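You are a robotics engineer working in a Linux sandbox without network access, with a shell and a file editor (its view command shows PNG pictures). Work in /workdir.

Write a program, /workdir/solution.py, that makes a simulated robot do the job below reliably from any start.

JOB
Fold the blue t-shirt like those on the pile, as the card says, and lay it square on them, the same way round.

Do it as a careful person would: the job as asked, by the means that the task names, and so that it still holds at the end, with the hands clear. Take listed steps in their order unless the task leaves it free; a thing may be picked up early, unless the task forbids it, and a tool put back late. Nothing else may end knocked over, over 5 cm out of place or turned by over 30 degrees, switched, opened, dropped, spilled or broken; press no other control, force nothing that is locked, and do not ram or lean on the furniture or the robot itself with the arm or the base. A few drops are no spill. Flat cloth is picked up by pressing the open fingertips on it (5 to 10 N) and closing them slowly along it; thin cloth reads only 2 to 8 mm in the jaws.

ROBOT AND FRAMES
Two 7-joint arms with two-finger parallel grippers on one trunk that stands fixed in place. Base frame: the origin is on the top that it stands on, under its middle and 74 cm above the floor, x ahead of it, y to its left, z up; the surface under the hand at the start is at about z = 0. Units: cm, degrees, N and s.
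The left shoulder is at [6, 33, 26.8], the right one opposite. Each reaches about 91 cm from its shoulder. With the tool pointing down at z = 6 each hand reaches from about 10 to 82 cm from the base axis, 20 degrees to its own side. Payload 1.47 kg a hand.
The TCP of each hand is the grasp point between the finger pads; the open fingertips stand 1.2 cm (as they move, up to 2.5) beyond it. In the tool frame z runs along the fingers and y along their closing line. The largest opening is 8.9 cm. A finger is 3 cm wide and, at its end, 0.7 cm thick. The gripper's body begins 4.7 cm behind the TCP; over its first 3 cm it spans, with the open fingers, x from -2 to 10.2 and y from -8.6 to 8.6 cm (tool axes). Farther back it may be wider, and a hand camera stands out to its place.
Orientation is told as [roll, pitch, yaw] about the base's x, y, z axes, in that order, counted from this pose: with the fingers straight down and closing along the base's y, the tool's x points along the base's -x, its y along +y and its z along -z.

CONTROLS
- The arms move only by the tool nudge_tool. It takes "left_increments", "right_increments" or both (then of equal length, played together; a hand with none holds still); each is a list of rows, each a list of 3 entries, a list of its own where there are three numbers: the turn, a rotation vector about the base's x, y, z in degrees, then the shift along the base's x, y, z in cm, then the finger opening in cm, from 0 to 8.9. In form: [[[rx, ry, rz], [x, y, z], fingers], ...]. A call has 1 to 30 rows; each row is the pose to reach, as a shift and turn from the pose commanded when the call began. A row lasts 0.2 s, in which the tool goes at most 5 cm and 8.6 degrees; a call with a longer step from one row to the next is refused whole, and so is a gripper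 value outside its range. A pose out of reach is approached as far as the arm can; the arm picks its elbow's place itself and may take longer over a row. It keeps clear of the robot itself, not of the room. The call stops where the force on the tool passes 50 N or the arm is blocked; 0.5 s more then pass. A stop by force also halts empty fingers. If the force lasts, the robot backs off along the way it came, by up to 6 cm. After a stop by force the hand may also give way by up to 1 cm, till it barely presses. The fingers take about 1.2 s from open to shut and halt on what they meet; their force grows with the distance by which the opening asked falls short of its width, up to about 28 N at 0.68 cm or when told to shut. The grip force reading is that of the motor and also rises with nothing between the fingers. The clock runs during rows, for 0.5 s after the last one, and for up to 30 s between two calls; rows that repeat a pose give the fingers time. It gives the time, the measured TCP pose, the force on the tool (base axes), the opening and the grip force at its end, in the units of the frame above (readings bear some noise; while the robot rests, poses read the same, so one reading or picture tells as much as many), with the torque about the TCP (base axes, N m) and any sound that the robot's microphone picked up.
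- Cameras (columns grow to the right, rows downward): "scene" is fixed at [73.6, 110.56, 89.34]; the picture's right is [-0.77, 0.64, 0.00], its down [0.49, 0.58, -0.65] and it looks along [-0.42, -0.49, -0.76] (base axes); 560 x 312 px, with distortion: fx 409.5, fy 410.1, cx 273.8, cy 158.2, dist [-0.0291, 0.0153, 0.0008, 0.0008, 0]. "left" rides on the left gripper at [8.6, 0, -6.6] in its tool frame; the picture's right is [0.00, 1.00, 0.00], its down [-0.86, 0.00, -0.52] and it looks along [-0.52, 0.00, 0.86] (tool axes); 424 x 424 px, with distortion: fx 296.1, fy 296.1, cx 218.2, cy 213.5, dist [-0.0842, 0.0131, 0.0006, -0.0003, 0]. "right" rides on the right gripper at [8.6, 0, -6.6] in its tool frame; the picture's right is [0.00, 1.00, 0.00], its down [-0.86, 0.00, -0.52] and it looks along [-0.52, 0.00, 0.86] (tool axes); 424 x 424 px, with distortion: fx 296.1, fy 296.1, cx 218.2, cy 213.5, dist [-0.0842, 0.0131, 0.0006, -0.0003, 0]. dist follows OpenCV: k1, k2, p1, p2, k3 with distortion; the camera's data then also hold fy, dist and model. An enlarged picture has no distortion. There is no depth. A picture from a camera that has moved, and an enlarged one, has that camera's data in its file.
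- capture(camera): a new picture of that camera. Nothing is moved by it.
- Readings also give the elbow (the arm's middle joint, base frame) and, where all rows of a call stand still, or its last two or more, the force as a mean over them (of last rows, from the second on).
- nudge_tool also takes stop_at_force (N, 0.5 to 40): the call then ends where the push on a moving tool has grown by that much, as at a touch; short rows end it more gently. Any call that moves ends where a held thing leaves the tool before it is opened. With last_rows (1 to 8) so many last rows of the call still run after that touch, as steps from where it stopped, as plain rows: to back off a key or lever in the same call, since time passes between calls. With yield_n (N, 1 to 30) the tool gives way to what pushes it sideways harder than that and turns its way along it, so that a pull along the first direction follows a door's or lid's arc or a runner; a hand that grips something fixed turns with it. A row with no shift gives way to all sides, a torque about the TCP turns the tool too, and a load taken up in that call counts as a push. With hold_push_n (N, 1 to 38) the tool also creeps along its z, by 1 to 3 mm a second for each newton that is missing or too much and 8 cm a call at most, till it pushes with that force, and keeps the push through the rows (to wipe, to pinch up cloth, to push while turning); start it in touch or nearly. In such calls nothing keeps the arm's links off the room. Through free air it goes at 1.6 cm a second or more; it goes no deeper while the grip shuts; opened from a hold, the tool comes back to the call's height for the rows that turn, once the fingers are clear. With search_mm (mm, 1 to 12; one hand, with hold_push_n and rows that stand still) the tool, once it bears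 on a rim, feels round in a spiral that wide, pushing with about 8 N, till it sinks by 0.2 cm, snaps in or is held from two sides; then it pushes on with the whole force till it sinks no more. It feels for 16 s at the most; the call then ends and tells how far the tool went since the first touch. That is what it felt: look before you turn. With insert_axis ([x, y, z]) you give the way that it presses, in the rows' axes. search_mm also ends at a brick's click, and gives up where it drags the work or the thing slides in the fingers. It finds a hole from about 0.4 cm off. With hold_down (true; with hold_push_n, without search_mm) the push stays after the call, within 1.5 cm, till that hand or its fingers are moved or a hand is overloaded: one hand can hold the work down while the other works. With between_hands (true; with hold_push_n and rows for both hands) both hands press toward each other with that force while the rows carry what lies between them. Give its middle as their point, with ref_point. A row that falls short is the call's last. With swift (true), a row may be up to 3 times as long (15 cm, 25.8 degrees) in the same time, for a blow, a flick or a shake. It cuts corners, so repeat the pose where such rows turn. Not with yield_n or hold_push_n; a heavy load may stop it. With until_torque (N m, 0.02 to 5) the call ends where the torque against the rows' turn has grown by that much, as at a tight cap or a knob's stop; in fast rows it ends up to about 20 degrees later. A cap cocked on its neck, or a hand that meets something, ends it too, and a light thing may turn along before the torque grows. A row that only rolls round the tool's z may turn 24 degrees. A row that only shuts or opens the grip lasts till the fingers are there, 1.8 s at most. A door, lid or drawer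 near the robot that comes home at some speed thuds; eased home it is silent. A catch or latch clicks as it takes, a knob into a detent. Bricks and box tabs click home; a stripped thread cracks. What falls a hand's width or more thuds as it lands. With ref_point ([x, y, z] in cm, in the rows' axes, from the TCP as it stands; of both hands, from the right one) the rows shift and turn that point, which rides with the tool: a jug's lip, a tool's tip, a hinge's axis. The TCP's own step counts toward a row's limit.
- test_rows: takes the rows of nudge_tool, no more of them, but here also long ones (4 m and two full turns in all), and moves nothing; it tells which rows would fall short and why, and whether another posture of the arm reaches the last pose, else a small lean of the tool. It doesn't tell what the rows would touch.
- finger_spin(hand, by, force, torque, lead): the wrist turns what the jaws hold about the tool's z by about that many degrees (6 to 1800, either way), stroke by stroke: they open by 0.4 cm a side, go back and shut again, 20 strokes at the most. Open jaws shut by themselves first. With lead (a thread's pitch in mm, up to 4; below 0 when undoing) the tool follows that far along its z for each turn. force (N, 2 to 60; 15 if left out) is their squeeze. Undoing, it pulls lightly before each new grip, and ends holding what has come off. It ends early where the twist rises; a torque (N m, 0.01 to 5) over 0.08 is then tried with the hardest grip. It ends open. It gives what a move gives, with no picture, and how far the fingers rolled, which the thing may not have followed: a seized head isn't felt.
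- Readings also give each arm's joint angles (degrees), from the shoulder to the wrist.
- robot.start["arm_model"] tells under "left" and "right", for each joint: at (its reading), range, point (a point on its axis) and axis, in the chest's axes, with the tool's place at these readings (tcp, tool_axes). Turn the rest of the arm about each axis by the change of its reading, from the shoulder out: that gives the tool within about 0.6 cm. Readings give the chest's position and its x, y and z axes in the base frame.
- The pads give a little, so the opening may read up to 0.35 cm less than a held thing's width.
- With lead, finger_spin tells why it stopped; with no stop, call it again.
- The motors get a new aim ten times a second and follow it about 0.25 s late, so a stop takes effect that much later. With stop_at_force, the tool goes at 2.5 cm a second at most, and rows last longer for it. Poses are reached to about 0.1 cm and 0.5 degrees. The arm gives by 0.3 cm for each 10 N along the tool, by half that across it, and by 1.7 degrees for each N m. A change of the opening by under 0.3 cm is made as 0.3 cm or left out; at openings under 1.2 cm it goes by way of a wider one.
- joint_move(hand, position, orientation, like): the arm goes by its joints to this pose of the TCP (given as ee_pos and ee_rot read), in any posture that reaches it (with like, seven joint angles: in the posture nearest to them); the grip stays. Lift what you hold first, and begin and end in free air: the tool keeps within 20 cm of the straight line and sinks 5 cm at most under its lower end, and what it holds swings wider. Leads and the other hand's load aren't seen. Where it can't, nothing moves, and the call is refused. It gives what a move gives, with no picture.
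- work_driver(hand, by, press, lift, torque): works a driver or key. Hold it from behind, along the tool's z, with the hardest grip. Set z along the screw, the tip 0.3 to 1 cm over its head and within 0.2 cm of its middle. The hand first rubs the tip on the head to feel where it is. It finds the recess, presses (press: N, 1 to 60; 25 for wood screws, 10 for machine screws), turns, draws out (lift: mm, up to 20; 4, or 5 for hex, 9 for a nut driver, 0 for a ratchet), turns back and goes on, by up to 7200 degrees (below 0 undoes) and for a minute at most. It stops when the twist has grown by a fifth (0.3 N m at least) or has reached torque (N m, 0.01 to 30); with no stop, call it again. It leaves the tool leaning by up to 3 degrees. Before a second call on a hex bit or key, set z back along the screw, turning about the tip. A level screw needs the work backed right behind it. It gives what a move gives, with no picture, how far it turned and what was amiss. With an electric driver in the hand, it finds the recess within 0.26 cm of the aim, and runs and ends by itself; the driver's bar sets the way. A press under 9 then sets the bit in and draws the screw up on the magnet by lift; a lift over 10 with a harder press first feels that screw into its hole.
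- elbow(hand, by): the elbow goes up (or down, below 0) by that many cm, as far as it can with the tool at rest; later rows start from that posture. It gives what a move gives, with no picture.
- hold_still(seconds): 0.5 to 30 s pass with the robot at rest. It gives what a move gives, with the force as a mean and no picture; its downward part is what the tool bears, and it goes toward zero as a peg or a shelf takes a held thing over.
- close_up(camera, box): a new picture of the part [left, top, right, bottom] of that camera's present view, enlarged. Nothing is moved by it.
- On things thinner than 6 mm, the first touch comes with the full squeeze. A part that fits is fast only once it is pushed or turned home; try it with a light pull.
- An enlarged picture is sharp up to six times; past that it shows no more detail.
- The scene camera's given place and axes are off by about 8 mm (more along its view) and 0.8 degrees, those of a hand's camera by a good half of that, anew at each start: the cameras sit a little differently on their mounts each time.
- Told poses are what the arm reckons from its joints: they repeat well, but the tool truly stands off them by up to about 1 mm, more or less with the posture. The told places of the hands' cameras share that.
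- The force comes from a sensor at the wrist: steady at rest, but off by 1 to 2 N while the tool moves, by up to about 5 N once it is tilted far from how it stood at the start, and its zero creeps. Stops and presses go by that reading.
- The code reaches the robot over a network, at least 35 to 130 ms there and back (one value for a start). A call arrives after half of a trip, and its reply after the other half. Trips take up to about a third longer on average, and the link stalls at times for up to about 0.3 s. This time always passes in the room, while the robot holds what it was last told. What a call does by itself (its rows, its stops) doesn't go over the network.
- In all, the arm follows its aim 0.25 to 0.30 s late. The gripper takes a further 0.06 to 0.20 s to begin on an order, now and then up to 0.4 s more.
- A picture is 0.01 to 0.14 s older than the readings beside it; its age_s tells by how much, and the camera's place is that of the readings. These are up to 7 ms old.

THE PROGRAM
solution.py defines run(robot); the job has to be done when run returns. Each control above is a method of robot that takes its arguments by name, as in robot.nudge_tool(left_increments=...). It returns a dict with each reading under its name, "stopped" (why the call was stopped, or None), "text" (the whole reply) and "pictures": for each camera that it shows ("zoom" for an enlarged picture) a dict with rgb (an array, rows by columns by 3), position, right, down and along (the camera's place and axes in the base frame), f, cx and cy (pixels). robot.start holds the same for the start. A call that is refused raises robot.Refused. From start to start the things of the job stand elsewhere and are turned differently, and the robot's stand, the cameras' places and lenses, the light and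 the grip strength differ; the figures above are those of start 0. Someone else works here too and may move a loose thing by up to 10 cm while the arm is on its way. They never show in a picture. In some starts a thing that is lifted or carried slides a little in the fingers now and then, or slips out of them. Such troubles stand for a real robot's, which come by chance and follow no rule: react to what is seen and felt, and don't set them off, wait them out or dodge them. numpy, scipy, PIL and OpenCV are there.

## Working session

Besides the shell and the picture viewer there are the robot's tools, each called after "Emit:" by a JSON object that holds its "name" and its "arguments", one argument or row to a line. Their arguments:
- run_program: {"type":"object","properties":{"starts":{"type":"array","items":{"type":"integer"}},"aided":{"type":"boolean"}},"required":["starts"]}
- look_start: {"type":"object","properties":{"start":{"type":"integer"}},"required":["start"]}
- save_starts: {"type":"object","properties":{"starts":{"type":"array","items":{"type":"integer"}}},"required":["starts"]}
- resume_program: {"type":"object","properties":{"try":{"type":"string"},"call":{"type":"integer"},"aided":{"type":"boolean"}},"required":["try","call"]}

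Start 0 reads:
clock: 0.0
left_ee_pos: [43.2, 47.32, 30.64]
left_ee_rot: [0.0, 0.0, 0.0]
left_wrist_force: [0.0, 0.0, 0.0]
left_moment: [0.0, 0.0, 0.0]
left_opening: 8.88
left_grasp_force: 0.2
left_joint angles: [-55.2, -18.3, 29.3, 120.0, 9.1, 76.2, 150.7]
left_elbow: [5.4, 27.62, 56.1]
right_ee_pos: [38.85, 5.08, 31.64]
right_ee_rot: [0.0, 0.0, 0.0]
right_wrist_force: [0.0, 0.0, 0.0]
right_moment: [0.0, 0.0, 0.0]
right_opening: 8.88
right_grasp_force: 0.0
right_joint angles: [45.7, 4.7, 3.8, 96.9, -0.4, 78.4, -130.5]
right_elbow: [11.11, -27.29, 55.61]
chest position: [-0.01, 0.0, 26.81]
chest axes: [[1.0, -0.0004, 0.0], [0.0004, 1.0, 0.0], [0.0, 0.0, 1.0]]
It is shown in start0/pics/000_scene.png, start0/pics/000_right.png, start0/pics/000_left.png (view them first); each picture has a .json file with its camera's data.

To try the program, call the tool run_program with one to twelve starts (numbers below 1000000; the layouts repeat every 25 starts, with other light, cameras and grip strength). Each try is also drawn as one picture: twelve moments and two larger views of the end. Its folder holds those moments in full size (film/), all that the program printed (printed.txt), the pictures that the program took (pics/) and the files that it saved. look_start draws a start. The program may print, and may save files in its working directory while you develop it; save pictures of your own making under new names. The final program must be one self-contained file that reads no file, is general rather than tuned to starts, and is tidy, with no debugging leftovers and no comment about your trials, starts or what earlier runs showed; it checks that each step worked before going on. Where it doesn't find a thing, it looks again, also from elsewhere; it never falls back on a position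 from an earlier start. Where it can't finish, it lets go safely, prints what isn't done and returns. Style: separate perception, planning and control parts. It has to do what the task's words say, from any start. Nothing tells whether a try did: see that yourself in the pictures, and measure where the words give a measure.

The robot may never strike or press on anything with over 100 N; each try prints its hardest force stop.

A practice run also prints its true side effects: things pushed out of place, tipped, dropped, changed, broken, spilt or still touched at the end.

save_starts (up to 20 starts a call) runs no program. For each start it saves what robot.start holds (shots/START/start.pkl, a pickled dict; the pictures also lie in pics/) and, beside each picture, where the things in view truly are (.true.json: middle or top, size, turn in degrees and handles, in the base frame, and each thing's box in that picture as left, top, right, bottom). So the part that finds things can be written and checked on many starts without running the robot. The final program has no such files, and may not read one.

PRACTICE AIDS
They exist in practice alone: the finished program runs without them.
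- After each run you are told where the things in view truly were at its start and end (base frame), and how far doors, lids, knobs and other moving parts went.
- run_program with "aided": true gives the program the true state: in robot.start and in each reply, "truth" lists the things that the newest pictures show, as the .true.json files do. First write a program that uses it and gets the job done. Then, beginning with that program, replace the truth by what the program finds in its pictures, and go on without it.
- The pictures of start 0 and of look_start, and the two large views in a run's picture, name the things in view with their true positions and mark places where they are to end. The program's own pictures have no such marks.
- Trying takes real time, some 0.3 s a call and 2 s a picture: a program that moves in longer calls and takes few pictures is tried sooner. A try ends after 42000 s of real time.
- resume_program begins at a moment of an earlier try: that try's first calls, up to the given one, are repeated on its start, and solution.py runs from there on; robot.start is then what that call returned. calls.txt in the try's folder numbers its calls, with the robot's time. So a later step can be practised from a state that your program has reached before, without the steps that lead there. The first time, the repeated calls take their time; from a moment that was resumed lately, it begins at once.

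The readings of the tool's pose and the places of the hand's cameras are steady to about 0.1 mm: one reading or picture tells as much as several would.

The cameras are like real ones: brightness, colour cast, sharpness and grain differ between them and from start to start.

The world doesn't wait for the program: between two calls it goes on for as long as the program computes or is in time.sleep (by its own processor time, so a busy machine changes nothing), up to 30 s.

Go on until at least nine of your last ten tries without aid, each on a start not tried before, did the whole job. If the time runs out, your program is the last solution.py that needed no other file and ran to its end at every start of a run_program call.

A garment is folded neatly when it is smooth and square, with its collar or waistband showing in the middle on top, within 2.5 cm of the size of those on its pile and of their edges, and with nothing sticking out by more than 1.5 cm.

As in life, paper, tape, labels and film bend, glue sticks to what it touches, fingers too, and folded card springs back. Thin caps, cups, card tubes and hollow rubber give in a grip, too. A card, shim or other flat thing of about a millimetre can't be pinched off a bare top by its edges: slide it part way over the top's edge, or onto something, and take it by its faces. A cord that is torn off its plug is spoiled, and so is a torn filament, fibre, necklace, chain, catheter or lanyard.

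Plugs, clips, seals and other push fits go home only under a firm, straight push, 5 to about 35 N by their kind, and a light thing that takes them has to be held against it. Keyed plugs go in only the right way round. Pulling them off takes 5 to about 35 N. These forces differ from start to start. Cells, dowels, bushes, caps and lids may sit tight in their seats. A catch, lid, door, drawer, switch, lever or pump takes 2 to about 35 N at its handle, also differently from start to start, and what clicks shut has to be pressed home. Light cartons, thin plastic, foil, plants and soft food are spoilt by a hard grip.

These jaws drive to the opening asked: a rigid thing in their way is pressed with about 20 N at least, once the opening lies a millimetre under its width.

```bash
cd /workdir; ls -laR . | head -50; cat start0/pics/*.json; nproc; free -g
```

```text
.:
total 16
drwxr-xr-x  4 agent agent 4096 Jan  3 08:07 .
drwxr-xr-x 22 root  root  4096 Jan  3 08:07 ..
drwxr-xr-x  2 agent agent 4096 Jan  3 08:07 pics
drwxr-xr-x  3 agent agent 4096 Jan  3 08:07 start0

./pics:
total 8
drwxr-xr-x 2 agent agent 4096 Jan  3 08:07 .
drwxr-xr-x 4 agent agent 4096 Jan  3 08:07 ..

./start0:
total 12
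drwxr-xr-x 3 agent agent 4096 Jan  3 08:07 .
drwxr-xr-x 4 agent agent 4096 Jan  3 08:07 ..
drwxr-xr-x 2 agent agent 4096 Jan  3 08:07 pics

./start0/pics:
total 716
drwxr-xr-x 2 agent agent   4096 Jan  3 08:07 .
drwxr-xr-x 3 agent agent   4096 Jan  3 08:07 ..
-rw-r--r-- 1 agent agent    272 Jan  1  1970 000_left.json
-rw-r--r-- 1 agent agent 217804 Jan  1  1970 000_left.png
-rw-r--r-- 1 agent agent    270 Jan  1  1970 000_right.json
-rw-r--r-- 1 agent agent 225610 Jan  1  1970 000_right.png
-rw-r--r-- 1 agent agent    273 Jan  1  1970 000_scene.json
-rw-r--r-- 1 agent agent 261566 Jan  1  1970 000_scene.png
{"position": [34.65, 47.43, 37.28], "right": [-0.0001, 1.0, 0.0009], "down": [0.8562, -0.0003, 0.5166], "along": [0.5166, 0.0008, -0.8562], "f": 296.1, "cx": 218.2, "cy": 213.5, "fy": 296.1, "dist": [-0.0842, 0.0131, 0.0006, -0.0003, 0], "model": "radial", "age_s": 0.039}{"position": [30.21, 5.11, 38.31], "right": [-0.0004, 1.0, 0.0004], "down": [0.8556, 0.0001, 0.5177], "along": [0.5177, 0.0006, -0.8556], "f": 296.1, "cx": 218.2, "cy": 213.5, "fy": 296.1, "dist": [-0.0842, 0.0131, 0.0006, -0.0003, 0], "model": "radial", "age_s": 0.024}{"position": [73.6, 110.56, 89.34], "right": [-0.7654, 0.6436, 0.0], "down": [0.4911, 0.5841, -0.6463], "along": [-0.4159, -0.4946, -0.7631], "f": 409.5, "cx": 273.8, "cy": 158.2, "fy": 410.1, "dist": [-0.0291, 0.0153, 0.0008, 0.0008, 0], "model": "radial", "age_s": 0.069}2
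               total        used        free      shared  buff/cache   available
Mem:               3           0           3           0           0           3
Swap:              0           0           0
```

View /workdir/start0/pics/000_scene.png

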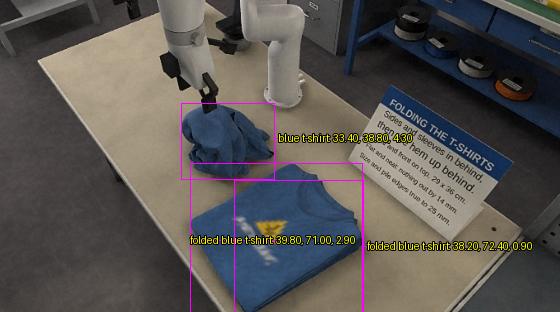

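View /workdir/start0/pics/000_right.png

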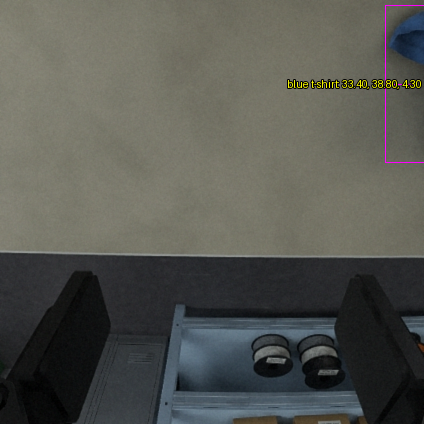

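View /workdir/start0/pics/000_left.png

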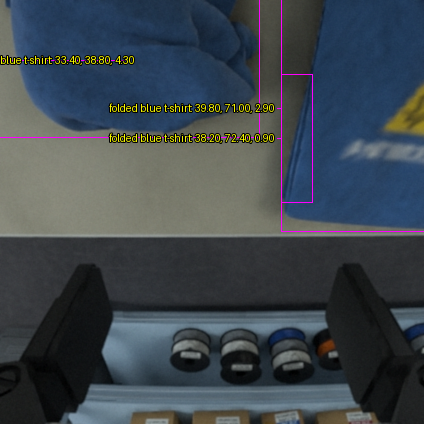

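Emit:
{"name": "save_starts", "arguments": {
  "starts": [0,1,2,3,4,5,6,7,8,9,10,11,12,13,14,15,16,17,18,19]
}}

```text
shots/0: start.pkl, pics/000_scene.true.json, pics/000_right.true.json, pics/000_left.true.json
shots/1: start.pkl, pics/000_scene.true.json, pics/000_right.true.json, pics/000_left.true.json
shots/2: start.pkl, pics/000_scene.true.json, pics/000_right.true.json, pics/000_left.true.json
shots/3: start.pkl, pics/000_scene.true.json, pics/000_right.true.json, pics/000_left.true.json
shots/4: start.pkl, pics/000_scene.true.json, pics/000_right.true.json, pics/000_left.true.json
shots/5: start.pkl, pics/000_scene.true.json, pics/000_right.true.json, pics/000_left.true.json
shots/6: start.pkl, pics/000_scene.true.json, pics/000_right.true.json, pics/000_left.true.json
shots/7: start.pkl, pics/000_scene.true.json, pics/000_right.true.json, pics/000_left.true.json
shots/8: start.pkl, pics/000_scene.true.json, pics/000_right.true.json, pics/000_left.true.json
shots/9: start.pkl, pics/000_scene.true.json, pics/000_right.true.json, pics/000_left.true.json
shots/10: start.pkl, pics/000_scene.true.json, pics/000_right.true.json, pics/000_left.true.json
shots/11: start.pkl, pics/000_scene.true.json, pics/000_right.true.json, pics/000_left.true.json
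shots/12: start.pkl, pics/000_scene.true.json, pics/000_right.true.json, pics/000_left.true.json
shots/13: start.pkl, pics/000_scene.true.json, pics/000_right.true.json, pics/000_left.true.json
shots/14: start.pkl, pics/000_scene.true.json, pics/000_right.true.json, pics/000_left.true.json
shots/15: start.pkl, pics/000_scene.true.json, pics/000_right.true.json, pics/000_left.true.json
shots/16: start.pkl, pics/000_scene.true.json, pics/000_right.true.json, pics/000_left.true.json
shots/17: start.pkl, pics/000_scene.true.json, pics/000_right.true.json, pics/000_left.true.json
shots/18: start.pkl, pics/000_scene.true.json, pics/000_right.true.json, pics/000_left.true.json
shots/19: start.pkl, pics/000_scene.true.json, pics/000_right.true.json, pics/000_left.true.json
```

Emit:
{"name": "save_starts", "arguments": {
  "starts": [20,21,22,23,24]
}}

```text
shots/20: start.pkl, pics/000_scene.true.json, pics/000_right.true.json, pics/000_left.true.json
shots/21: start.pkl, pics/000_scene.true.json, pics/000_right.true.json, pics/000_left.true.json
shots/22: start.pkl, pics/000_scene.true.json, pics/000_right.true.json, pics/000_left.true.json
shots/23: start.pkl, pics/000_scene.true.json, pics/000_right.true.json, pics/000_left.true.json
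shots/24: start.pkl, pics/000_scene.true.json, pics/000_right.true.json, pics/000_left.true.json
```

```bash
cd /workdir; ls -R shots/0; for i in 0 1 2; do cat shots/$i/pics/000_scene.true.json; echo; done; python -c "
import pickle
d=pickle.load(open('shots/0/start.pkl','rb'))
for k,v in d.items():
    if k=='pictures':
        for c,p in v.items(): print(c,{a:(b if a!='rgb' else b.shape) for a,b in p.items()})
    else: print(k,v)
"; python -V; pip list 2>/dev/null; which gcc g++ cc clang
```

```text
shots/0:
pics
start.pkl

shots/0/pics:
000_left.json
000_left.png
000_left.true.json
000_right.json
000_right.png
000_right.true.json
000_scene.json
000_scene.png
000_scene.true.json
{"time_s": 0.0, "things": [{"name": "blue t-shirt", "centre": [33.4, 38.8, 4.3], "corners": [[28.3, 24.7, 0.6], [42.7, 32.3, 6.9], [39.9, 51.5, 2.5], [21.8, 45.7, 1.2]], "top_z": 11.4, "own_corners": [[37.2, 39.0, 0.3], [40.5, 34.8, 0.2], [27.5, 32.5, 0.1], [27.4, 50.9, 0.1]], "lies_open": 0.13, "neck": [33.6, 39.3, 0.9], "box": [181, 103, 274, 179]}, {"name": "folded blue t-shirt", "centre": [39.8, 71.0, 2.9], "size": [28.6, 37.2, 2.0], "yaw": 85.0, "tilt": 0, "foot_top_z": [2.0, 3.9], "box": [190, 163, 362, 314]}, {"name": "folded blue t-shirt", "centre": [38.2, 72.4, 0.9], "size": [28.6, 37.2, 2.0], "yaw": 83.0, "tilt": 0, "foot_top_z": [-0.4, 2.2], "box": [234, 180, 363, 315]}]}
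{"time_s": 0.0, "things": [{"name": "blue t-shirt", "centre": [35.7, 6.8, 4.3], "corners": [[20.9, 4.3, 0.6], [34.6, -4.5, 6.9], [50.0, 7.4, 2.5], [36.0, 20.3, 1.2]], "top_z": 11.4, "own_corners": [[37.7, 3.7, 0.3], [35.7, -1.3, 0.2], [27.2, 8.9, 0.1], [43.2, 18.0, 0.1]], "lies_open": 0.14, "neck": [36.2, 6.9, 0.9], "box": [175, 147, 272, 232]}, {"name": "folded blue t-shirt", "centre": [58.9, 29.1, 2.9], "size": [28.6, 37.2, 2.0], "yaw": 49.0, "tilt": 0, "foot_top_z": [2.0, 3.9], "box": [172, 212, 386, 320]}, {"name": "folded blue t-shirt", "centre": [57.9, 30.5, 0.9], "size": [28.6, 37.2, 2.0], "yaw": 47.0, "tilt": 0, "foot_top_z": [-0.4, 2.2], "box": [332, 234, 389, 320]}, {"name": "folding card", "centre": [33.6, 55.8, 10.7], "size": [34.0, 15.3, 21.3], "yaw": 41.0, "tilt": 0, "foot_top_z": [0.0, 21.3], "box": [352, 115, 528, 296]}]}
{"time_s": 0.0, "things": [{"name": "blue t-shirt", "centre": [25.6, 6.5, 4.3], "corners": [[10.8, 4.1, 0.6], [24.4, -4.7, 6.9], [39.9, 7.0, 2.5], [26.0, 20.0, 1.2]], "top_z": 11.4, "own_corners": [[27.7, 3.4, 0.3], [25.6, -1.6, 0.2], [17.2, 8.7, 0.1], [33.3, 17.6, 0.1]], "lies_open": 0.13, "neck": [26.2, 6.6, 0.9], "box": [200, 108, 285, 186]}, {"name": "folding card", "centre": [36.4, 54.6, 10.7], "size": [34.0, 15.3, 21.3], "yaw": 48.0, "tilt": 0, "foot_top_z": [0.0, 21.3], "box": [338, 118, 507, 302]}, {"name": "folded blue t-shirt", "centre": [61.4, 30.6, 2.9], "size": [28.6, 37.2, 2.0], "yaw": 46.0, "tilt": 0, "foot_top_z": [2.0, 3.9], "box": [178, 210, 367, 320]}, {"name": "folded blue t-shirt", "centre": [60.6, 32.4, 0.9], "size": [28.6, 37.2, 2.0], "yaw": 44.0, "tilt": 0, "foot_top_z": [-0.4, 2.2], "box": [329, 233, 369, 320]}]}
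stopped None
text clock: 0.0
left_ee_pos: [43.2, 47.32, 30.64]
left_ee_rot: [0.0, 0.0, 0.0]
left_wrist_force: [0.0, 0.0, 0.0]
left_moment: [0.0, 0.0, 0.0]
left_opening: 8.88
left_grasp_force: 0.2
left_joint angles: [-55.2, -18.3, 29.3, 120.0, 9.1, 76.2, 150.7]
left_elbow: [5.4, 27.62, 56.1]
right_ee_pos: [38.85, 5.08, 31.64]
right_ee_rot: [0.0, 0.0, 0.0]
right_wrist_force: [0.0, 0.0, 0.0]
right_moment: [0.0, 0.0, 0.0]
right_opening: 8.88
right_grasp_force: 0.0
right_joint angles: [45.7, 4.7, 3.8, 96.9, -0.4, 78.4, -130.5]
right_elbow: [11.11, -27.29, 55.61]
chest position: [-0.01, 0.0, 26.81]
chest axes: [[1.0, -0.0004, 0.0], [0.0004, 1.0, 0.0], [0.0, 0.0, 1.0]]
clock 0.0
left_ee_pos [43.2, 47.32, 30.64]
left_ee_rot [0.0, 0.0, 0.0]
left_wrist_force [0.0, 0.0, 0.0]
left_moment [0.0, 0.0, 0.0]
left_opening 8.88
left_grasp_force 0.2
left_joint angles [-55.2, -18.3, 29.3, 120.0, 9.1, 76.2, 150.7]
left_elbow [5.4, 27.62, 56.1]
right_ee_pos [38.85, 5.08, 31.64]
right_ee_rot [0.0, 0.0, 0.0]
right_wrist_force [0.0, 0.0, 0.0]
right_moment [0.0, 0.0, 0.0]
right_opening 8.88
right_grasp_force 0.0
right_joint angles [45.7, 4.7, 3.8, 96.9, -0.4, 78.4, -130.5]
right_elbow [11.11, -27.29, 55.61]
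chest position [-0.01, 0.0, 26.81]
chest axes [[1.0, -0.0004, 0.0], [0.0004, 1.0, 0.0], [0.0, 0.0, 1.0]]
scene {'position': array([ 73.6 , 110.56,  89.34]), 'right': array([-0.7654,  0.6436,  0.    ]), 'down': array([ 0.4911,  0.5841, -0.6463]), 'along': array([-0.4159, -0.4946, -0.7631]), 'f': 409.5, 'cx': 273.8, 'cy': 158.2, 'fy': 410.1, 'dist': array([-0.0291,  0.0153,  0.0008,  0.0008,  0.    ]), 'model': 'radial', 'age_s': 0.069, 'rgb': (312, 560, 3)}
right {'position': array([30.21,  5.11, 38.31]), 'right': array([-4.e-04,  1.e+00,  4.e-04]), 'down': array([8.556e-01, 1.000e-04, 5.177e-01]), 'along': array([ 5.177e-01,  6.000e-04, -8.556e-01]), 'f': 296.1, 'cx': 218.2, 'cy': 213.5, 'fy': 296.1, 'dist': array([-0.0842,  0.0131,  0.0006, -0.0003,  0.    ]), 'model': 'radial', 'age_s': 0.024, 'rgb': (424, 424, 3)}
left {'position': array([34.65, 47.43, 37.28]), 'right': array([-1.e-04,  1.e+00,  9.e-04]), 'down': array([ 8.562e-01, -3.000e-04,  5.166e-01]), 'along': array([ 5.166e-01,  8.000e-04, -8.562e-01]), 'f': 296.1, 'cx': 218.2, 'cy': 213.5, 'fy': 296.1, 'dist': array([-0.0842,  0.0131,  0.0006, -0.0003,  0.    ]), 'model': 'radial', 'age_s': 0.039, 'rgb': (424, 424, 3)}
arm_model {'left': {'at': [-55.16, -18.28, 29.33, 120.02, 9.09, 76.24, 150.71], 'range': [[-175.0, 175.0], [-116.0, 118.0], [-175.0, 175.0], [-3.0, 181.0], [-175.0, 175.0], [-95.0, 178.0], [-175.0, 175.0]], 'point': [[6.0, 33.0, 0.0], [6.0, 33.0, 0.0], [0.75, 25.46, 27.82], [5.34, 27.55, 29.26], [36.55, 43.64, 28.53], [36.55, 43.64, 28.53], [43.18, 47.36, 18.83]], 'axis': [[0.0, 0.0, -1.0], [-0.8208, 0.5712, 0.0], [0.1792, 0.2575, -0.9495], [-0.4499, 0.8798, 0.1536], [-0.8472, -0.4749, 0.2383], [-0.4889, 0.8723, 0.0001], [0.0004, 0.0001, 1.0]], 'slides': [False, False, False, False, False, False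, False], 'tcp': [43.17, 47.36, 3.85], 'tool_axes': [[-1.0, 0.0004, 0.0004], [0.0004, 1.0, -0.0001], [-0.0004, -0.0001, -1.0]]}, 'right': {'at': [45.67, 4.65, 3.77, 96.91, -0.36, 78.45, -130.5], 'range': [[-175.0, 175.0], [-116.0, 118.0], [-175.0, 175.0], [-3.0, 181.0], [-175.0, 175.0], [-95.0, 178.0], [-175.0, 175.0]], 'point': [[6.0, -33.0, 0.0], [6.0, -33.0, 0.0], [7.66, -31.3, 29.21], [11.06, -27.32, 28.78], [33.9, -0.66, 29.52], [33.9, -0.66, 29.52], [38.84, 5.11, 19.82]], 'axis': [[0.0, 0.0, 1.0], [-0.7153, 0.6988, 0.0], [0.0567, 0.058, 0.9967], [-0.7596, 0.6504, 0.0053], [0.6365, 0.7449, -0.2002], [-0.7604, 0.6495, -0.0008], [0.0006, -0.0004, -1.0]], 'slides': [False, False, False, False, False, False, False], 'tcp': [38.85, 5.11, 4.84], 'tool_axes': [[-1.0, 0.0001, -0.0006], [0.0001, 1.0, -0.0004], [0.0006, -0.0004, -1.0]]}}
Python 3.13.15which: no gcc in (/usr/local/sbin:/usr/local/bin:/usr/sbin:/usr/bin:/sbin:/bin)
which: no g++ in (/usr/local/sbin:/usr/local/bin:/usr/sbin:/usr/bin:/sbin:/bin)
which: no cc in (/usr/local/sbin:/usr/local/bin:/usr/sbin:/usr/bin:/sbin:/bin)
which: no clang in (/usr/local/sbin:/usr/local/bin:/usr/sbin:/usr/bin:/sbin:/bin)
```

```bash
cd /workdir; mkdir -p dev v; python -c "
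import numpy, scipy, cv2, PIL; print(numpy.__version__, scipy.__version__, cv2.__version__, PIL.__version__)
import pkgutil; print([m.name for m in pkgutil.iter_modules() if 'site-packages' in str(m.module_finder)])
"
cat > dev/mont.py <<'E'
import cv2, numpy as np
def mont(ims, cols, path=None, labels=None):
    h=max(i.shape[0] for i in ims); w=max(i.shape[1] for i in ims)
    rows=(len(ims)+cols-1)//cols
    o=np.zeros((rows*h,cols*w,3),np.uint8)
    for k,i in enumerate(ims):
        if i.ndim==2: i=cv2.cvtColor(i,cv2.COLOR_GRAY2BGR)
        y,x=k//cols*h,k%cols*w
        o[y:y+i.shape[0],x:x+i.shape[1]]=i
        if labels: cv2.putText(o,str(labels[k]),(x+4,y+16),0,0.55,(0,255,255),2)
    if path: cv2.imwrite(path,o)
    return o
E
python -c "
import sys; sys.path.insert(0,'dev')
from mont import *
import pickle, json
for a in (0,12):
    r=range(a,a+12 if a==0 else 25)
    mont([cv2.imread(f'shots/{i}/pics/000_scene.png') for i in r],3,f'v/m{a}.png',list(r))
for i in range(25):
    d=pickle.load(open(f'shots/{i}/start.pkl','rb'))
    s=d['pictures']['scene']
    print(i,'L',d['left_ee_pos'],'R',d['right_ee_pos'],'cam',s['position'],s['along'],s['f'],d['chest position'])
    T={}
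    for c in ('scene','left','right'):
        for t in json.load(open(f'shots/{i}/pics/000_{c}.true.json'))['things']:
            T[(t['name'],tuple(t['centre']))]=t
    print('   ',[(k[0][:9],k[1],t.get('yaw',t.get('lies_open')),t.get('size',t.get('top_z'))) for k,t in sorted(T.items())])
"
```

```text
2.3.5 1.16.1 4.12.0 12.3.0
['OpenGL', 'PIL', 'absl', 'etils', 'fsspec', 'glfw', 'importlib_resources', 'mujoco', 'numpy', 'scipy', 'typing_extensions', 'zipp']
0 L [43.2, 47.32, 30.64] R [38.85, 5.08, 31.64] cam [ 73.6  110.56  89.34] [-0.4159 -0.4946 -0.7631] 409.5 [-0.01, 0.0, 26.81]
    [('blue t-sh', (33.4, 38.8, 4.3), 0.13, 11.4), ('folded bl', (38.2, 72.4, 0.9), 83.0, [28.6, 37.2, 2.0]), ('folded bl', (39.8, 71.0, 2.9), 85.0, [28.6, 37.2, 2.0])]
1 L [42.48, 32.36, 28.14] R [38.91, -4.41, 29.46] cam [112.61  43.59  66.4 ] [-0.8123 -0.2315 -0.5353] 409.5 [-0.01, 0.01, 26.81]
    [('blue t-sh', (35.7, 6.8, 4.3), 0.14, 11.4), ('folded bl', (57.9, 30.5, 0.9), 47.0, [28.6, 37.2, 2.0]), ('folded bl', (58.9, 29.1, 2.9), 49.0, [28.6, 37.2, 2.0]), ('folding c', (33.6, 55.8, 10.7), 41.0, [34.0, 15.3, 21.3])]
2 L [38.27, 37.25, 29.68] R [38.93, -4.95, 31.7] cam [101.66  46.01  81.23] [-0.6638 -0.2549 -0.7031] 409.5 [-0.02, -0.02, 26.79]
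    [('blue t-sh', (25.6, 6.5, 4.3), 0.13, 11.4), ('folded bl', (60.6, 32.4, 0.9), 44.0, [28.6, 37.2, 2.0]), ('folded bl', (61.4, 30.6, 2.9), 46.0, [28.6, 37.2, 2.0]), ('folding c', (36.4, 54.6, 10.7), 48.0, [34.0, 15.3, 21.3])]
3 L [40.59, 39.31, 36.81] R [46.28, -0.12, 29.4] cam [136.22  35.25  64.14] [-0.8838  0.0078 -0.4677] 409.5 [-0.0, 0.01, 26.81]
    [('blue t-sh', (40.8, 15.6, 4.3), 0.13, 11.4), ('folding c', (52.9, 70.4, 10.7), 44.0, [34.0, 15.3, 21.3])]
4 L [38.43, 51.28, 35.45] R [38.84, 5.33, 29.03] cam [102.85  76.87  86.56] [-0.5382 -0.3659 -0.7592] 343.7 [0.0, -0.0, 26.79]
    [('blue t-sh', (40.9, 22.6, 4.3), 0.13, 11.4), ('folding c', (47.7, 75.1, 10.7), 56.0, [34.0, 15.3, 21.3])]
5 L [35.18, 17.44, 32.55] R [36.1, -15.23, 33.31] cam [107.85  27.94  76.38] [-0.7892 -0.0893 -0.6076] 409.5 [0.01, 0.02, 26.79]
    [('blue t-sh', (22.1, 2.1, 4.3), 0.13, 11.4), ('folded bl', (53.3, 30.6, 0.9), 40.0, [28.6, 37.2, 2.0]), ('folded bl', (53.7, 28.6, 2.9), 43.0, [28.6, 37.2, 2.0]), ('folding c', (31.1, 53.6, 10.7), 48.0, [34.0, 15.3, 21.3])]
6 L [34.85, 30.36, 32.99] R [46.27, -0.2, 27.62] cam [100.6   31.1   79.82] [-0.7634 -0.0288 -0.6453] 409.5 [0.01, 0.0, 26.8]
    [('blue t-sh', (23.1, 7.8, 4.3), 0.13, 11.4), ('folded bl', (50.3, 30.4, 0.9), 45.0, [28.6, 37.2, 2.0]), ('folded bl', (51.2, 28.9, 2.9), 48.0, [28.6, 37.2, 2.0]), ('folding c', (26.0, 57.7, 10.7), 49.0, [34.0, 15.3, 21.3])]
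7 L [40.72, 29.41, 36.56] R [38.9, -4.29, 27.82] cam [104.77  79.73  64.63] [-0.6492 -0.5296 -0.546 ] 353.1 [-0.01, 0.0, 26.81]
    [('blue t-sh', (32.3, 11.5, 4.3), 0.13, 11.4), ('folded bl', (57.9, 33.3, 0.9), 38.0, [28.6, 37.2, 2.0]), ('folded bl', (58.0, 31.1, 2.9), 40.0, [28.6, 37.2, 2.0]), ('folding c', (39.5, 62.0, 10.7), 54.0, [34.0, 15.3, 21.3])]
8 L [36.6, 28.31, 34.21] R [38.52, -7.11, 34.43] cam [96.6  43.58 92.83] [-0.5702 -0.1847 -0.8005] 409.5 [-0.01, -0.01, 26.8]
    [('blue t-sh', (37.7, 9.1, 4.3), 0.13, 11.4), ('folded bl', (54.5, 33.0, 0.9), 46.0, [28.6, 37.2, 2.0]), ('folded bl', (55.5, 31.5, 2.9), 48.0, [28.6, 37.2, 2.0]), ('folding c', (39.9, 62.4, 10.7), 46.0, [34.0, 15.3, 21.3])]
9 L [35.97, 29.2, 34.18] R [38.94, -4.2, 28.82] cam [101.81  34.24  72.48] [-0.7786 -0.1499 -0.6093] 409.5 [0.0, -0.01, 26.78]
    [('blue t-sh', (31.0, 7.6, 4.3), 0.13, 11.4), ('folded bl', (53.5, 32.7, 0.9), 44.0, [28.6, 37.2, 2.0]), ('folded bl', (54.3, 31.0, 2.9), 47.0, [28.6, 37.2, 2.0]), ('folding c', (29.1, 54.8, 10.7), 35.0, [34.0, 15.3, 21.3])]
10 L [32.98, 21.09, 35.35] R [36.64, -13.83, 37.69] cam [94.38 35.84 87.28] [-0.6337 -0.1887 -0.7502] 409.5 [-0.0, 0.0, 26.79]
    [('blue t-sh', (23.8, 4.9, 4.3), 0.13, 11.4), ('folded bl', (51.0, 25.2, 0.9), 43.0, [28.6, 37.2, 2.0]), ('folded bl', (51.8, 23.5, 2.9), 46.0, [28.6, 37.2, 2.0]), ('folding c', (33.1, 51.6, 10.7), 50.0, [34.0, 15.3, 21.3])]
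11 L [41.67, 48.38, 33.9] R [38.47, 7.33, 37.26] cam [62.97 -2.22 89.85] [-0.383   0.496  -0.7793] 409.5 [-0.01, 0.01, 26.8]
    [('blue t-sh', (31.3, 28.4, 4.3), 0.13, 11.4), ('folded bl', (27.0, 65.7, 0.9), 87.0, [28.6, 37.2, 2.0]), ('folded bl', (28.7, 64.9, 2.9), 90.0, [28.6, 37.2, 2.0])]
12 L [36.26, 40.66, 37.83] R [39.17, 1.4, 36.7] cam [102.32  45.93  70.23] [-0.7763 -0.26   -0.5743] 409.5 [0.0, 0.01, 26.8]
    [('blue t-sh', (28.4, 6.9, 4.3), 0.13, 11.4), ('folded bl', (55.1, 35.6, 0.9), 47.0, [28.6, 37.2, 2.0]), ('folded bl', (56.1, 34.2, 2.9), 49.0, [28.6, 37.2, 2.0]), ('folding c', (25.1, 53.5, 10.7), 48.0, [34.0, 15.3, 21.3])]
13 L [39.78, 42.48, 32.69] R [46.2, -2.31, 32.39] cam [94.2  33.13 88.15] [-0.6566 -0.0748 -0.7505] 409.5 [-0.02, 0.01, 26.8]
    [('blue t-sh', (23.1, 12.2, 4.3), 0.13, 11.4), ('folded bl', (54.0, 38.9, 0.9), 48.0, [28.6, 37.2, 2.0]), ('folded bl', (55.2, 37.7, 2.9), 51.0, [28.6, 37.2, 2.0]), ('folding c', (32.1, 62.2, 10.7), 40.0, [34.0, 15.3, 21.3])]
14 L [35.56, 40.28, 33.23] R [46.23, -2.33, 31.43] cam [115.81  47.2   65.7 ] [-0.8464 -0.1783 -0.5018] 409.5 [0.01, -0.0, 26.79]
    [('blue t-sh', (31.9, 9.0, 4.3), 0.14, 11.4), ('folded bl', (57.8, 40.3, 0.9), 42.0, [28.6, 37.2, 2.0]), ('folded bl', (58.4, 38.4, 2.9), 44.0, [28.6, 37.2, 2.0]), ('folding c', (32.1, 62.8, 10.7), 52.0, [34.0, 15.3, 21.3])]
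15 L [36.54, 55.64, 37.15] R [38.72, 5.98, 29.4] cam [ 75.34 -20.24  66.59] [-0.5318  0.6524 -0.54  ] 409.5 [-0.0, 0.01, 26.8]
    [('blue t-sh', (31.5, 22.6, 4.3), 0.13, 11.4), ('folded bl', (25.9, 56.8, 0.9), 87.0, [28.6, 37.2, 2.0]), ('folded bl', (27.6, 55.9, 2.9), 89.0, [28.6, 37.2, 2.0])]
16 L [36.31, 37.93, 33.07] R [46.16, -2.61, 37.15] cam [125.34  48.41  65.24] [-0.8357 -0.1966 -0.5128] 409.5 [0.0, 0.0, 26.79]
    [('blue t-sh', (36.7, 9.2, 4.3), 0.13, 11.4), ('folded bl', (61.5, 34.3, 0.9), 45.0, [28.6, 37.2, 2.0]), ('folded bl', (62.4, 32.7, 2.9), 47.0, [28.6, 37.2, 2.0]), ('folding c', (46.5, 62.1, 10.7), 45.0, [34.0, 15.3, 21.3])]
17 L [40.77, 50.5, 30.63] R [46.21, 2.1, 34.2] cam [110.17  61.98  73.75] [-0.7269 -0.3045 -0.6155] 401.8 [0.01, -0.01, 26.8]
    [('blue t-sh', (29.8, 15.1, 4.3), 0.13, 11.4), ('folded bl', (60.2, 43.7, 0.9), 39.0, [28.6, 37.2, 2.0]), ('folded bl', (60.4, 41.6, 2.9), 41.0, [28.6, 37.2, 2.0]), ('folding c', (38.5, 67.6, 10.7), 44.0, [34.0, 15.3, 21.3])]
18 L [38.02, 45.76, 32.85] R [38.97, 3.53, 35.88] cam [113.49  70.03  67.26] [-0.7031 -0.4225 -0.572 ] 378.2 [0.0, -0.01, 26.8]
    [('blue t-sh', (44.4, 13.6, 4.3), 0.14, 11.4), ('folded bl', (69.4, 41.0, 2.9), 44.0, [28.6, 37.2, 2.0]), ('folding c', (44.6, 62.7, 10.7), 48.0, [34.0, 15.3, 21.3])]
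19 L [42.53, 47.95, 30.03] R [38.98, 3.1, 27.61] cam [132.1   53.65  66.88] [-0.8605 -0.1023 -0.4991] 409.5 [-0.01, -0.02, 26.8]
    [('blue t-sh', (36.5, 19.7, 4.3), 0.13, 11.4), ('folded bl', (67.4, 53.2, 0.9), 44.0, [28.6, 37.2, 2.0]), ('folded bl', (68.3, 51.5, 2.9), 47.0, [28.6, 37.2, 2.0]), ('folding c', (47.3, 79.3, 10.7), 46.0, [34.0, 15.3, 21.3])]
20 L [43.66, 34.59, 28.91] R [38.58, -6.86, 30.14] cam [93.39 40.77 86.68] [-0.6159 -0.2153 -0.7578] 409.5 [0.01, -0.0, 26.81]
    [('blue t-sh', (29.5, 4.2, 4.3), 0.13, 11.4), ('folded bl', (58.0, 34.6, 0.9), 41.0, [28.6, 37.2, 2.0]), ('folded bl', (58.5, 32.7, 2.9), 43.0, [28.6, 37.2, 2.0]), ('folding c', (28.9, 55.5, 10.7), 45.0, [34.0, 15.3, 21.3])]
21 L [38.41, 46.76, 32.82] R [45.53, 8.36, 29.49] cam [118.58  58.63  74.79] [-0.767  -0.2037 -0.6084] 409.5 [-0.0, 0.01, 26.81]
    [('blue t-sh', (34.6, 24.1, 4.3), 0.14, 11.4), ('folded bl', (63.7, 48.2, 0.9), 40.0, [28.6, 37.2, 2.0]), ('folded bl', (64.0, 46.1, 2.9), 42.0, [28.6, 37.2, 2.0]), ('folding c', (42.4, 73.3, 10.7), 47.0, [34.0, 15.3, 21.3])]
22 L [39.82, 32.03, 30.58] R [46.24, 1.71, 29.72] cam [114.43  47.21  81.81] [-0.7108 -0.1746 -0.6814] 409.5 [0.0, -0.01, 26.78]
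    [('blue t-sh', (39.9, 8.0, 4.3), 0.13, 11.4), ('folded bl', (63.3, 37.9, 0.9), 52.0, [28.6, 37.2, 2.0]), ('folded bl', (64.7, 37.1, 2.9), 54.0, [28.6, 37.2, 2.0]), ('folding c', (46.5, 65.5, 10.7), 45.0, [34.0, 15.3, 21.3])]
23 L [35.66, 46.09, 34.15] R [50.77, 1.97, 30.24] cam [72.32 95.39 76.36] [-0.4958 -0.6273 -0.6006] 409.5 [-0.01, 0.0, 26.8]
    [('blue t-sh', (34.0, 16.5, 4.3), 0.13, 11.4), ('folded bl', (33.0, 48.3, 0.9), 92.0, [28.6, 37.2, 2.0]), ('folded bl', (34.7, 48.0, 2.9), 94.0, [28.6, 37.2, 2.0])]
24 L [43.82, 49.81, 30.54] R [46.23, -2.7, 28.49] cam [122.21  50.52 111.04] [-0.6628 -0.1819 -0.7264] 409.5 [-0.0, -0.01, 26.83]
    [('blue t-sh', (30.5, 7.3, 4.3), 0.13, 11.4), ('folded bl', (55.1, 37.4, 0.9), 42.0, [28.6, 37.2, 2.0]), ('folded bl', (55.7, 35.6, 2.9), 45.0, [28.6, 37.2, 2.0]), ('folding c', (35.7, 61.9, 10.7), 44.0, [34.0, 15.3, 21.3])]
```

View /workdir/v/m0.png

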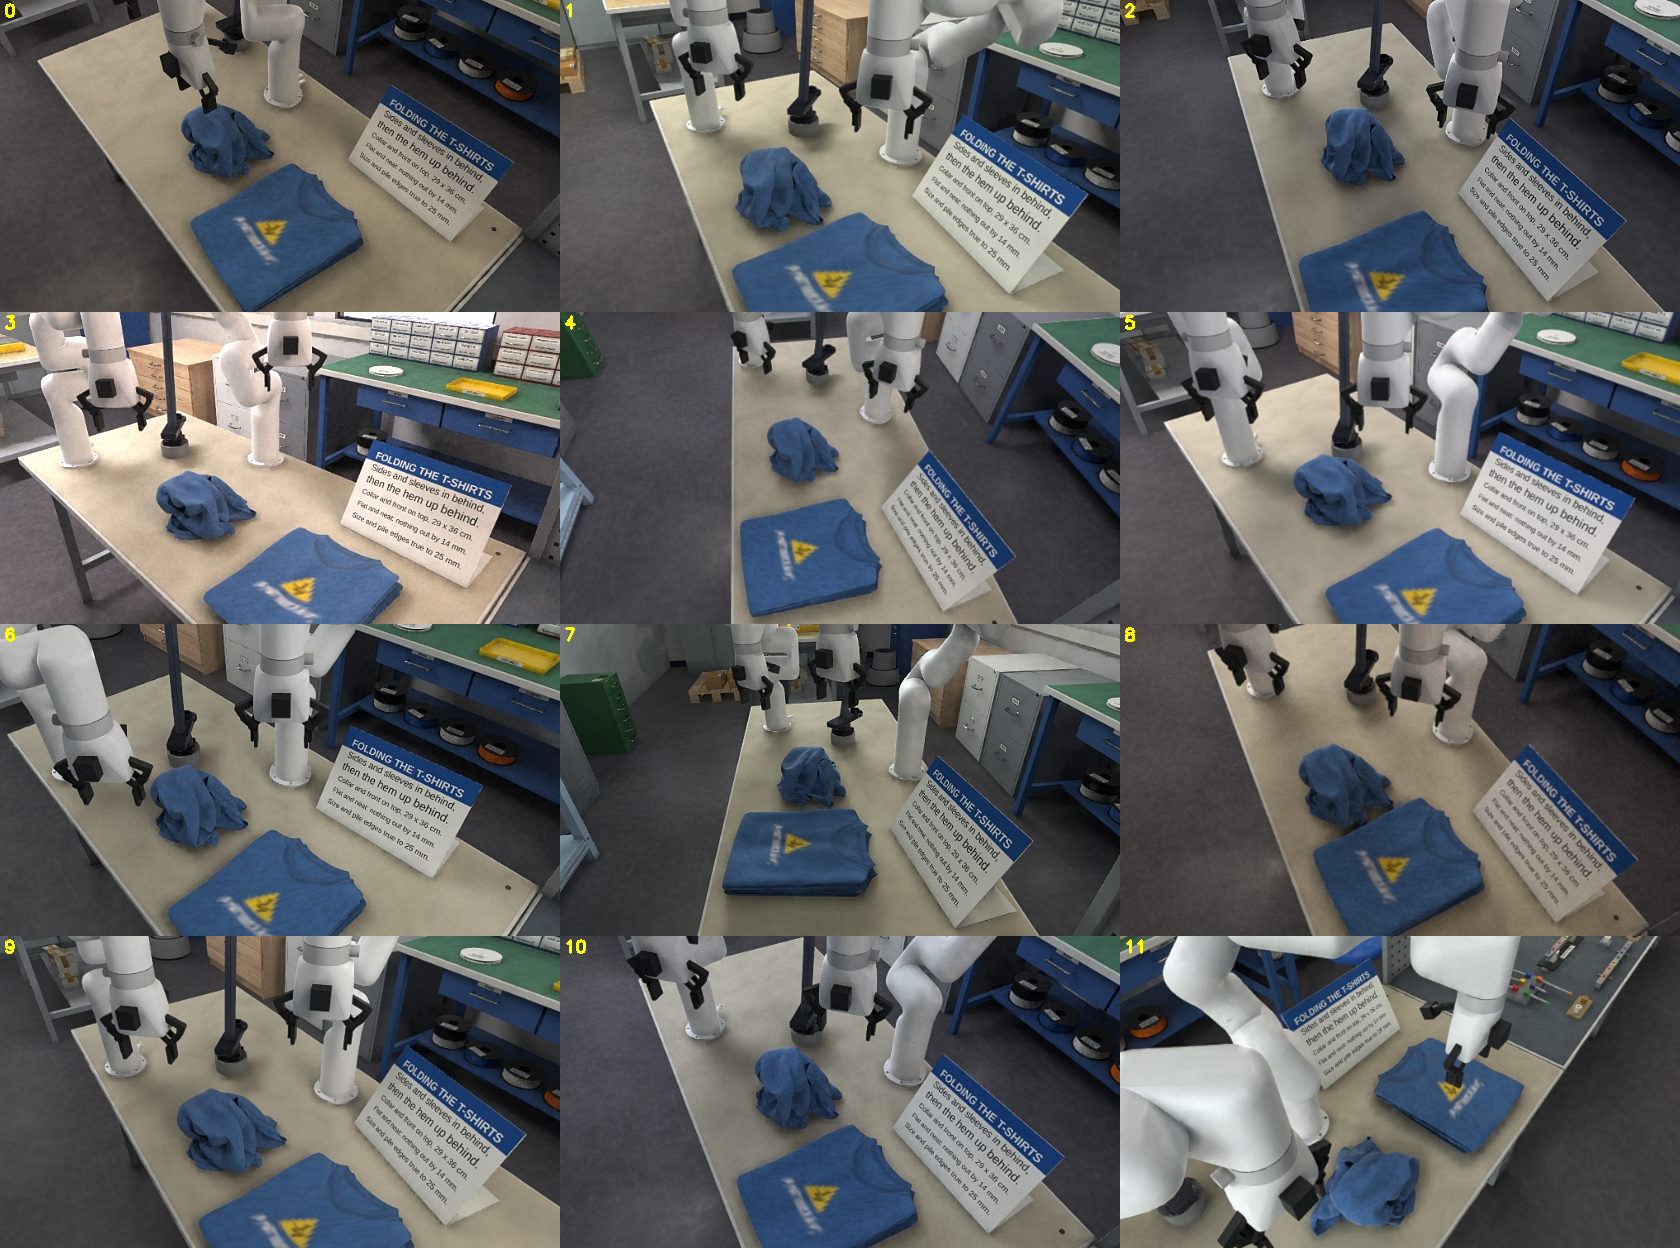

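View /workdir/v/m12.png

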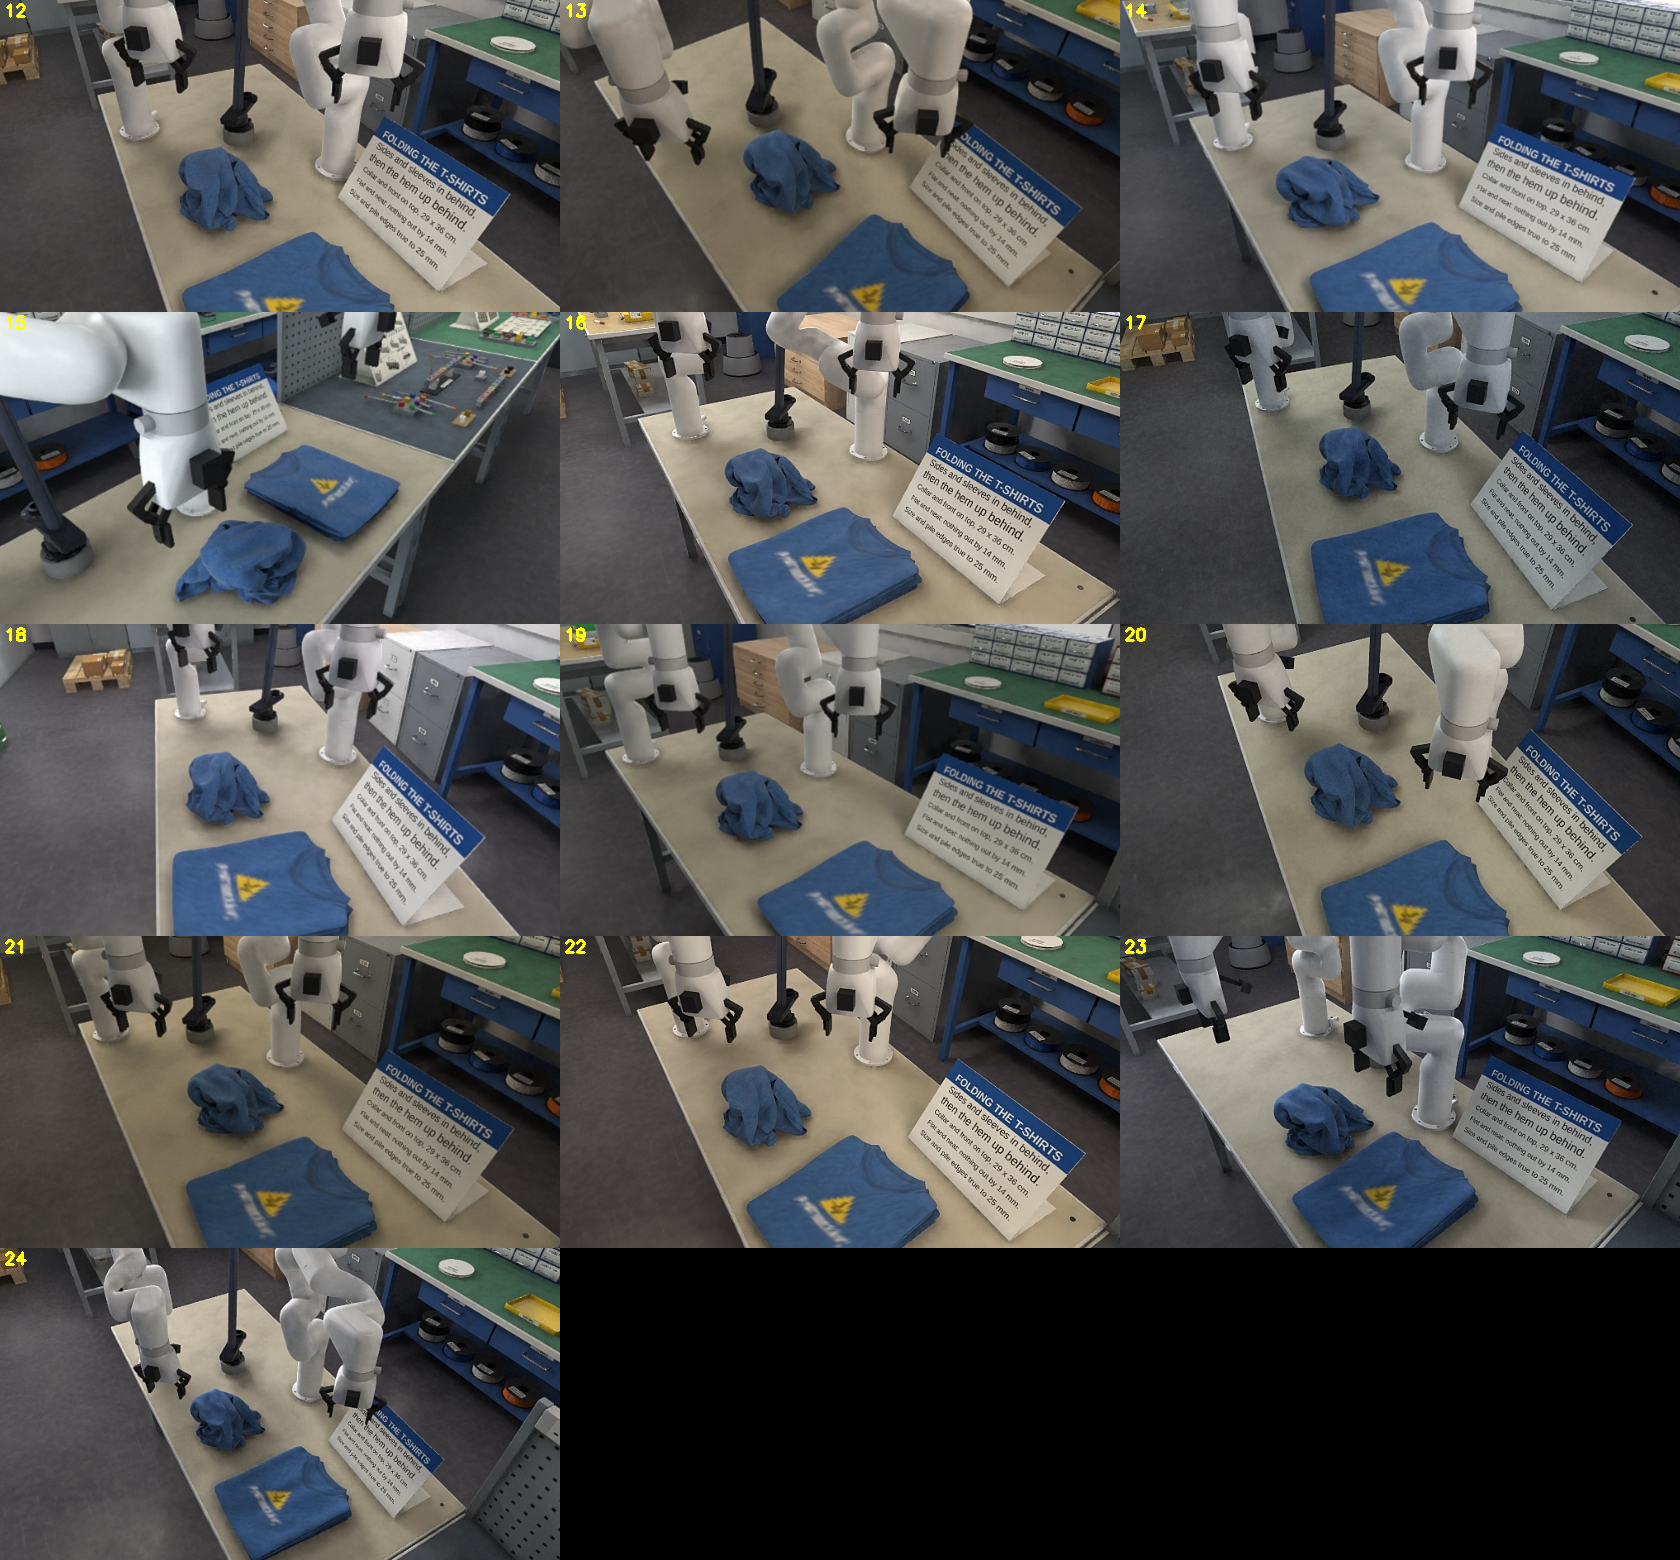

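```bash
cd /workdir; cat > dev/geo.py <<'E'
import numpy as np, cv2, pickle, json
def project(cam, P):
    P=np.asarray(P,float); d=P-np.asarray(cam['position'])
    z=d@np.asarray(cam['along']); zz=np.maximum(z,1e-3)
    x=d@np.asarray(cam['right'])/zz; y=d@np.asarray(cam['down'])/zz
    k=cam.get('dist'); r2=x*x+y*y
    bad=(z<1)|(r2>1.6)
    if k is not None:
        s=1+k[0]*r2+k[1]*r2*r2+k[4]*r2**3
        x,y=x*s+2*k[2]*x*y+k[3]*(r2+2*x*x), y*s+k[2]*(r2+2*y*y)+2*k[3]*x*y
    u=cam['f']*x+cam['cx']; v=cam.get('fy',cam['f'])*y+cam['cy']
    return np.stack([np.where(bad,-1e4,u),np.where(bad,-1e4,v)],-1)
def rays(cam,uv):
    uv=np.asarray(uv,float).reshape(-1,1,2)
    K=np.array([[cam['f'],0,cam['cx']],[0,cam.get('fy',cam['f']),cam['cy']],[0,0,1]])
    n=cv2.undistortPoints(uv,K,np.asarray(cam.get('dist',np.zeros(5)),float)).reshape(-1,2)
    return n[:,:1]*np.asarray(cam['right'])+n[:,1:]*np.asarray(cam['down'])+np.asarray(cam['along'])
def onplane(cam,uv,z=0):
    r=rays(cam,uv); p=np.asarray(cam['position'])
    return p+r*((z-p[2])/r[:,2:])
def ortho(cam,x0=-40,x1=110,y0=-70,y1=110,s=3,z=0):
    # rows: x growing downward, cols: y growing right
    X,Y=np.meshgrid(np.arange(x0,x1,1/s),np.arange(y0,y1,1/s),indexing='ij')
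    uv=project(cam,np.stack([X,Y,X*0+z],-1)).astype(np.float32)
    return cv2.remap(np.ascontiguousarray(cam['rgb'][...,::-1]),uv[...,0],uv[...,1],cv2.INTER_LINEAR)
def grid(o,x0=-40,x1=110,y0=-70,y1=110,s=3,step=20):
    o=o.copy(); g=o.copy()
    for x in range(-200,200,step):
        if x0<=x<x1: cv2.line(g,(0,int((x-x0)*s)),(o.shape[1],int((x-x0)*s)),(0,255,0),1); cv2.putText(o,f'x{x}',(0,int((x-x0)*s)-2),0,0.35,(0,255,255))
    for y in range(-200,200,step):
        if y0<=y<y1: cv2.line(g,(int((y-y0)*s),0),(int((y-y0)*s),o.shape[0]),(0,255,0),1); cv2.putText(o,f'{y}',(int((y-y0)*s)+2,o.shape[0]-3),0,0.35,(0,255,255))
    return cv2.addWeighted(o,0.8,g,0.2,0)
def loadpic(path):
    c=json.load(open(path[:-4]+'.json')); c['rgb']=np.ascontiguousarray(cv2.imread(path)[...,::-1])
    for k in ('position','right','down','along','dist'):
        if k in c: c[k]=np.array(c[k],float)
    return c
E
python -c "
import sys; sys.path.insert(0,'dev')
from mont import *; from geo import *
r=[0,23,15,1,5,6,8,10,18]
ims=[]
for i in r:
    d=pickle.load(open(f'shots/{i}/start.pkl','rb'))
    o=ortho(d['scene'])
    for c in ('right','left'):
        o2=ortho(d[c]); m=(o.sum(-1)==0); o[m]=o2[m]
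    ims.append(grid(o))
mont(ims,3,'v/top.png',r)
import mujoco; print(mujoco.__version__)
"
```

```text
Traceback (most recent call last):
  File "<string>", line 8, in <module>
    o=ortho(d['scene'])
            ~^^^^^^^^^
KeyError: 'scene'
```

View /workdir/v/top.png

```text
The path /workdir/v/top.png does not exist. Please provide a valid path.
```

```bash
cd /workdir; python -c "
import sys; sys.path.insert(0,'dev')
from mont import *; from geo import *
r=[0,23,15,1,5,6,8,10,18]
ims=[]
for i in r:
    d=pickle.load(open(f'shots/{i}/start.pkl','rb'))['pictures']
    o=ortho(d['scene'])
    for c in ('right','left'):
        o2=ortho(d[c]); m=(o.sum(-1)==0); o[m]=o2[m]
    ims.append(grid(o))
mont(ims,3,'v/top.png',r)
import mujoco; print(mujoco.__version__)
"
```

```text
3.10.0
```

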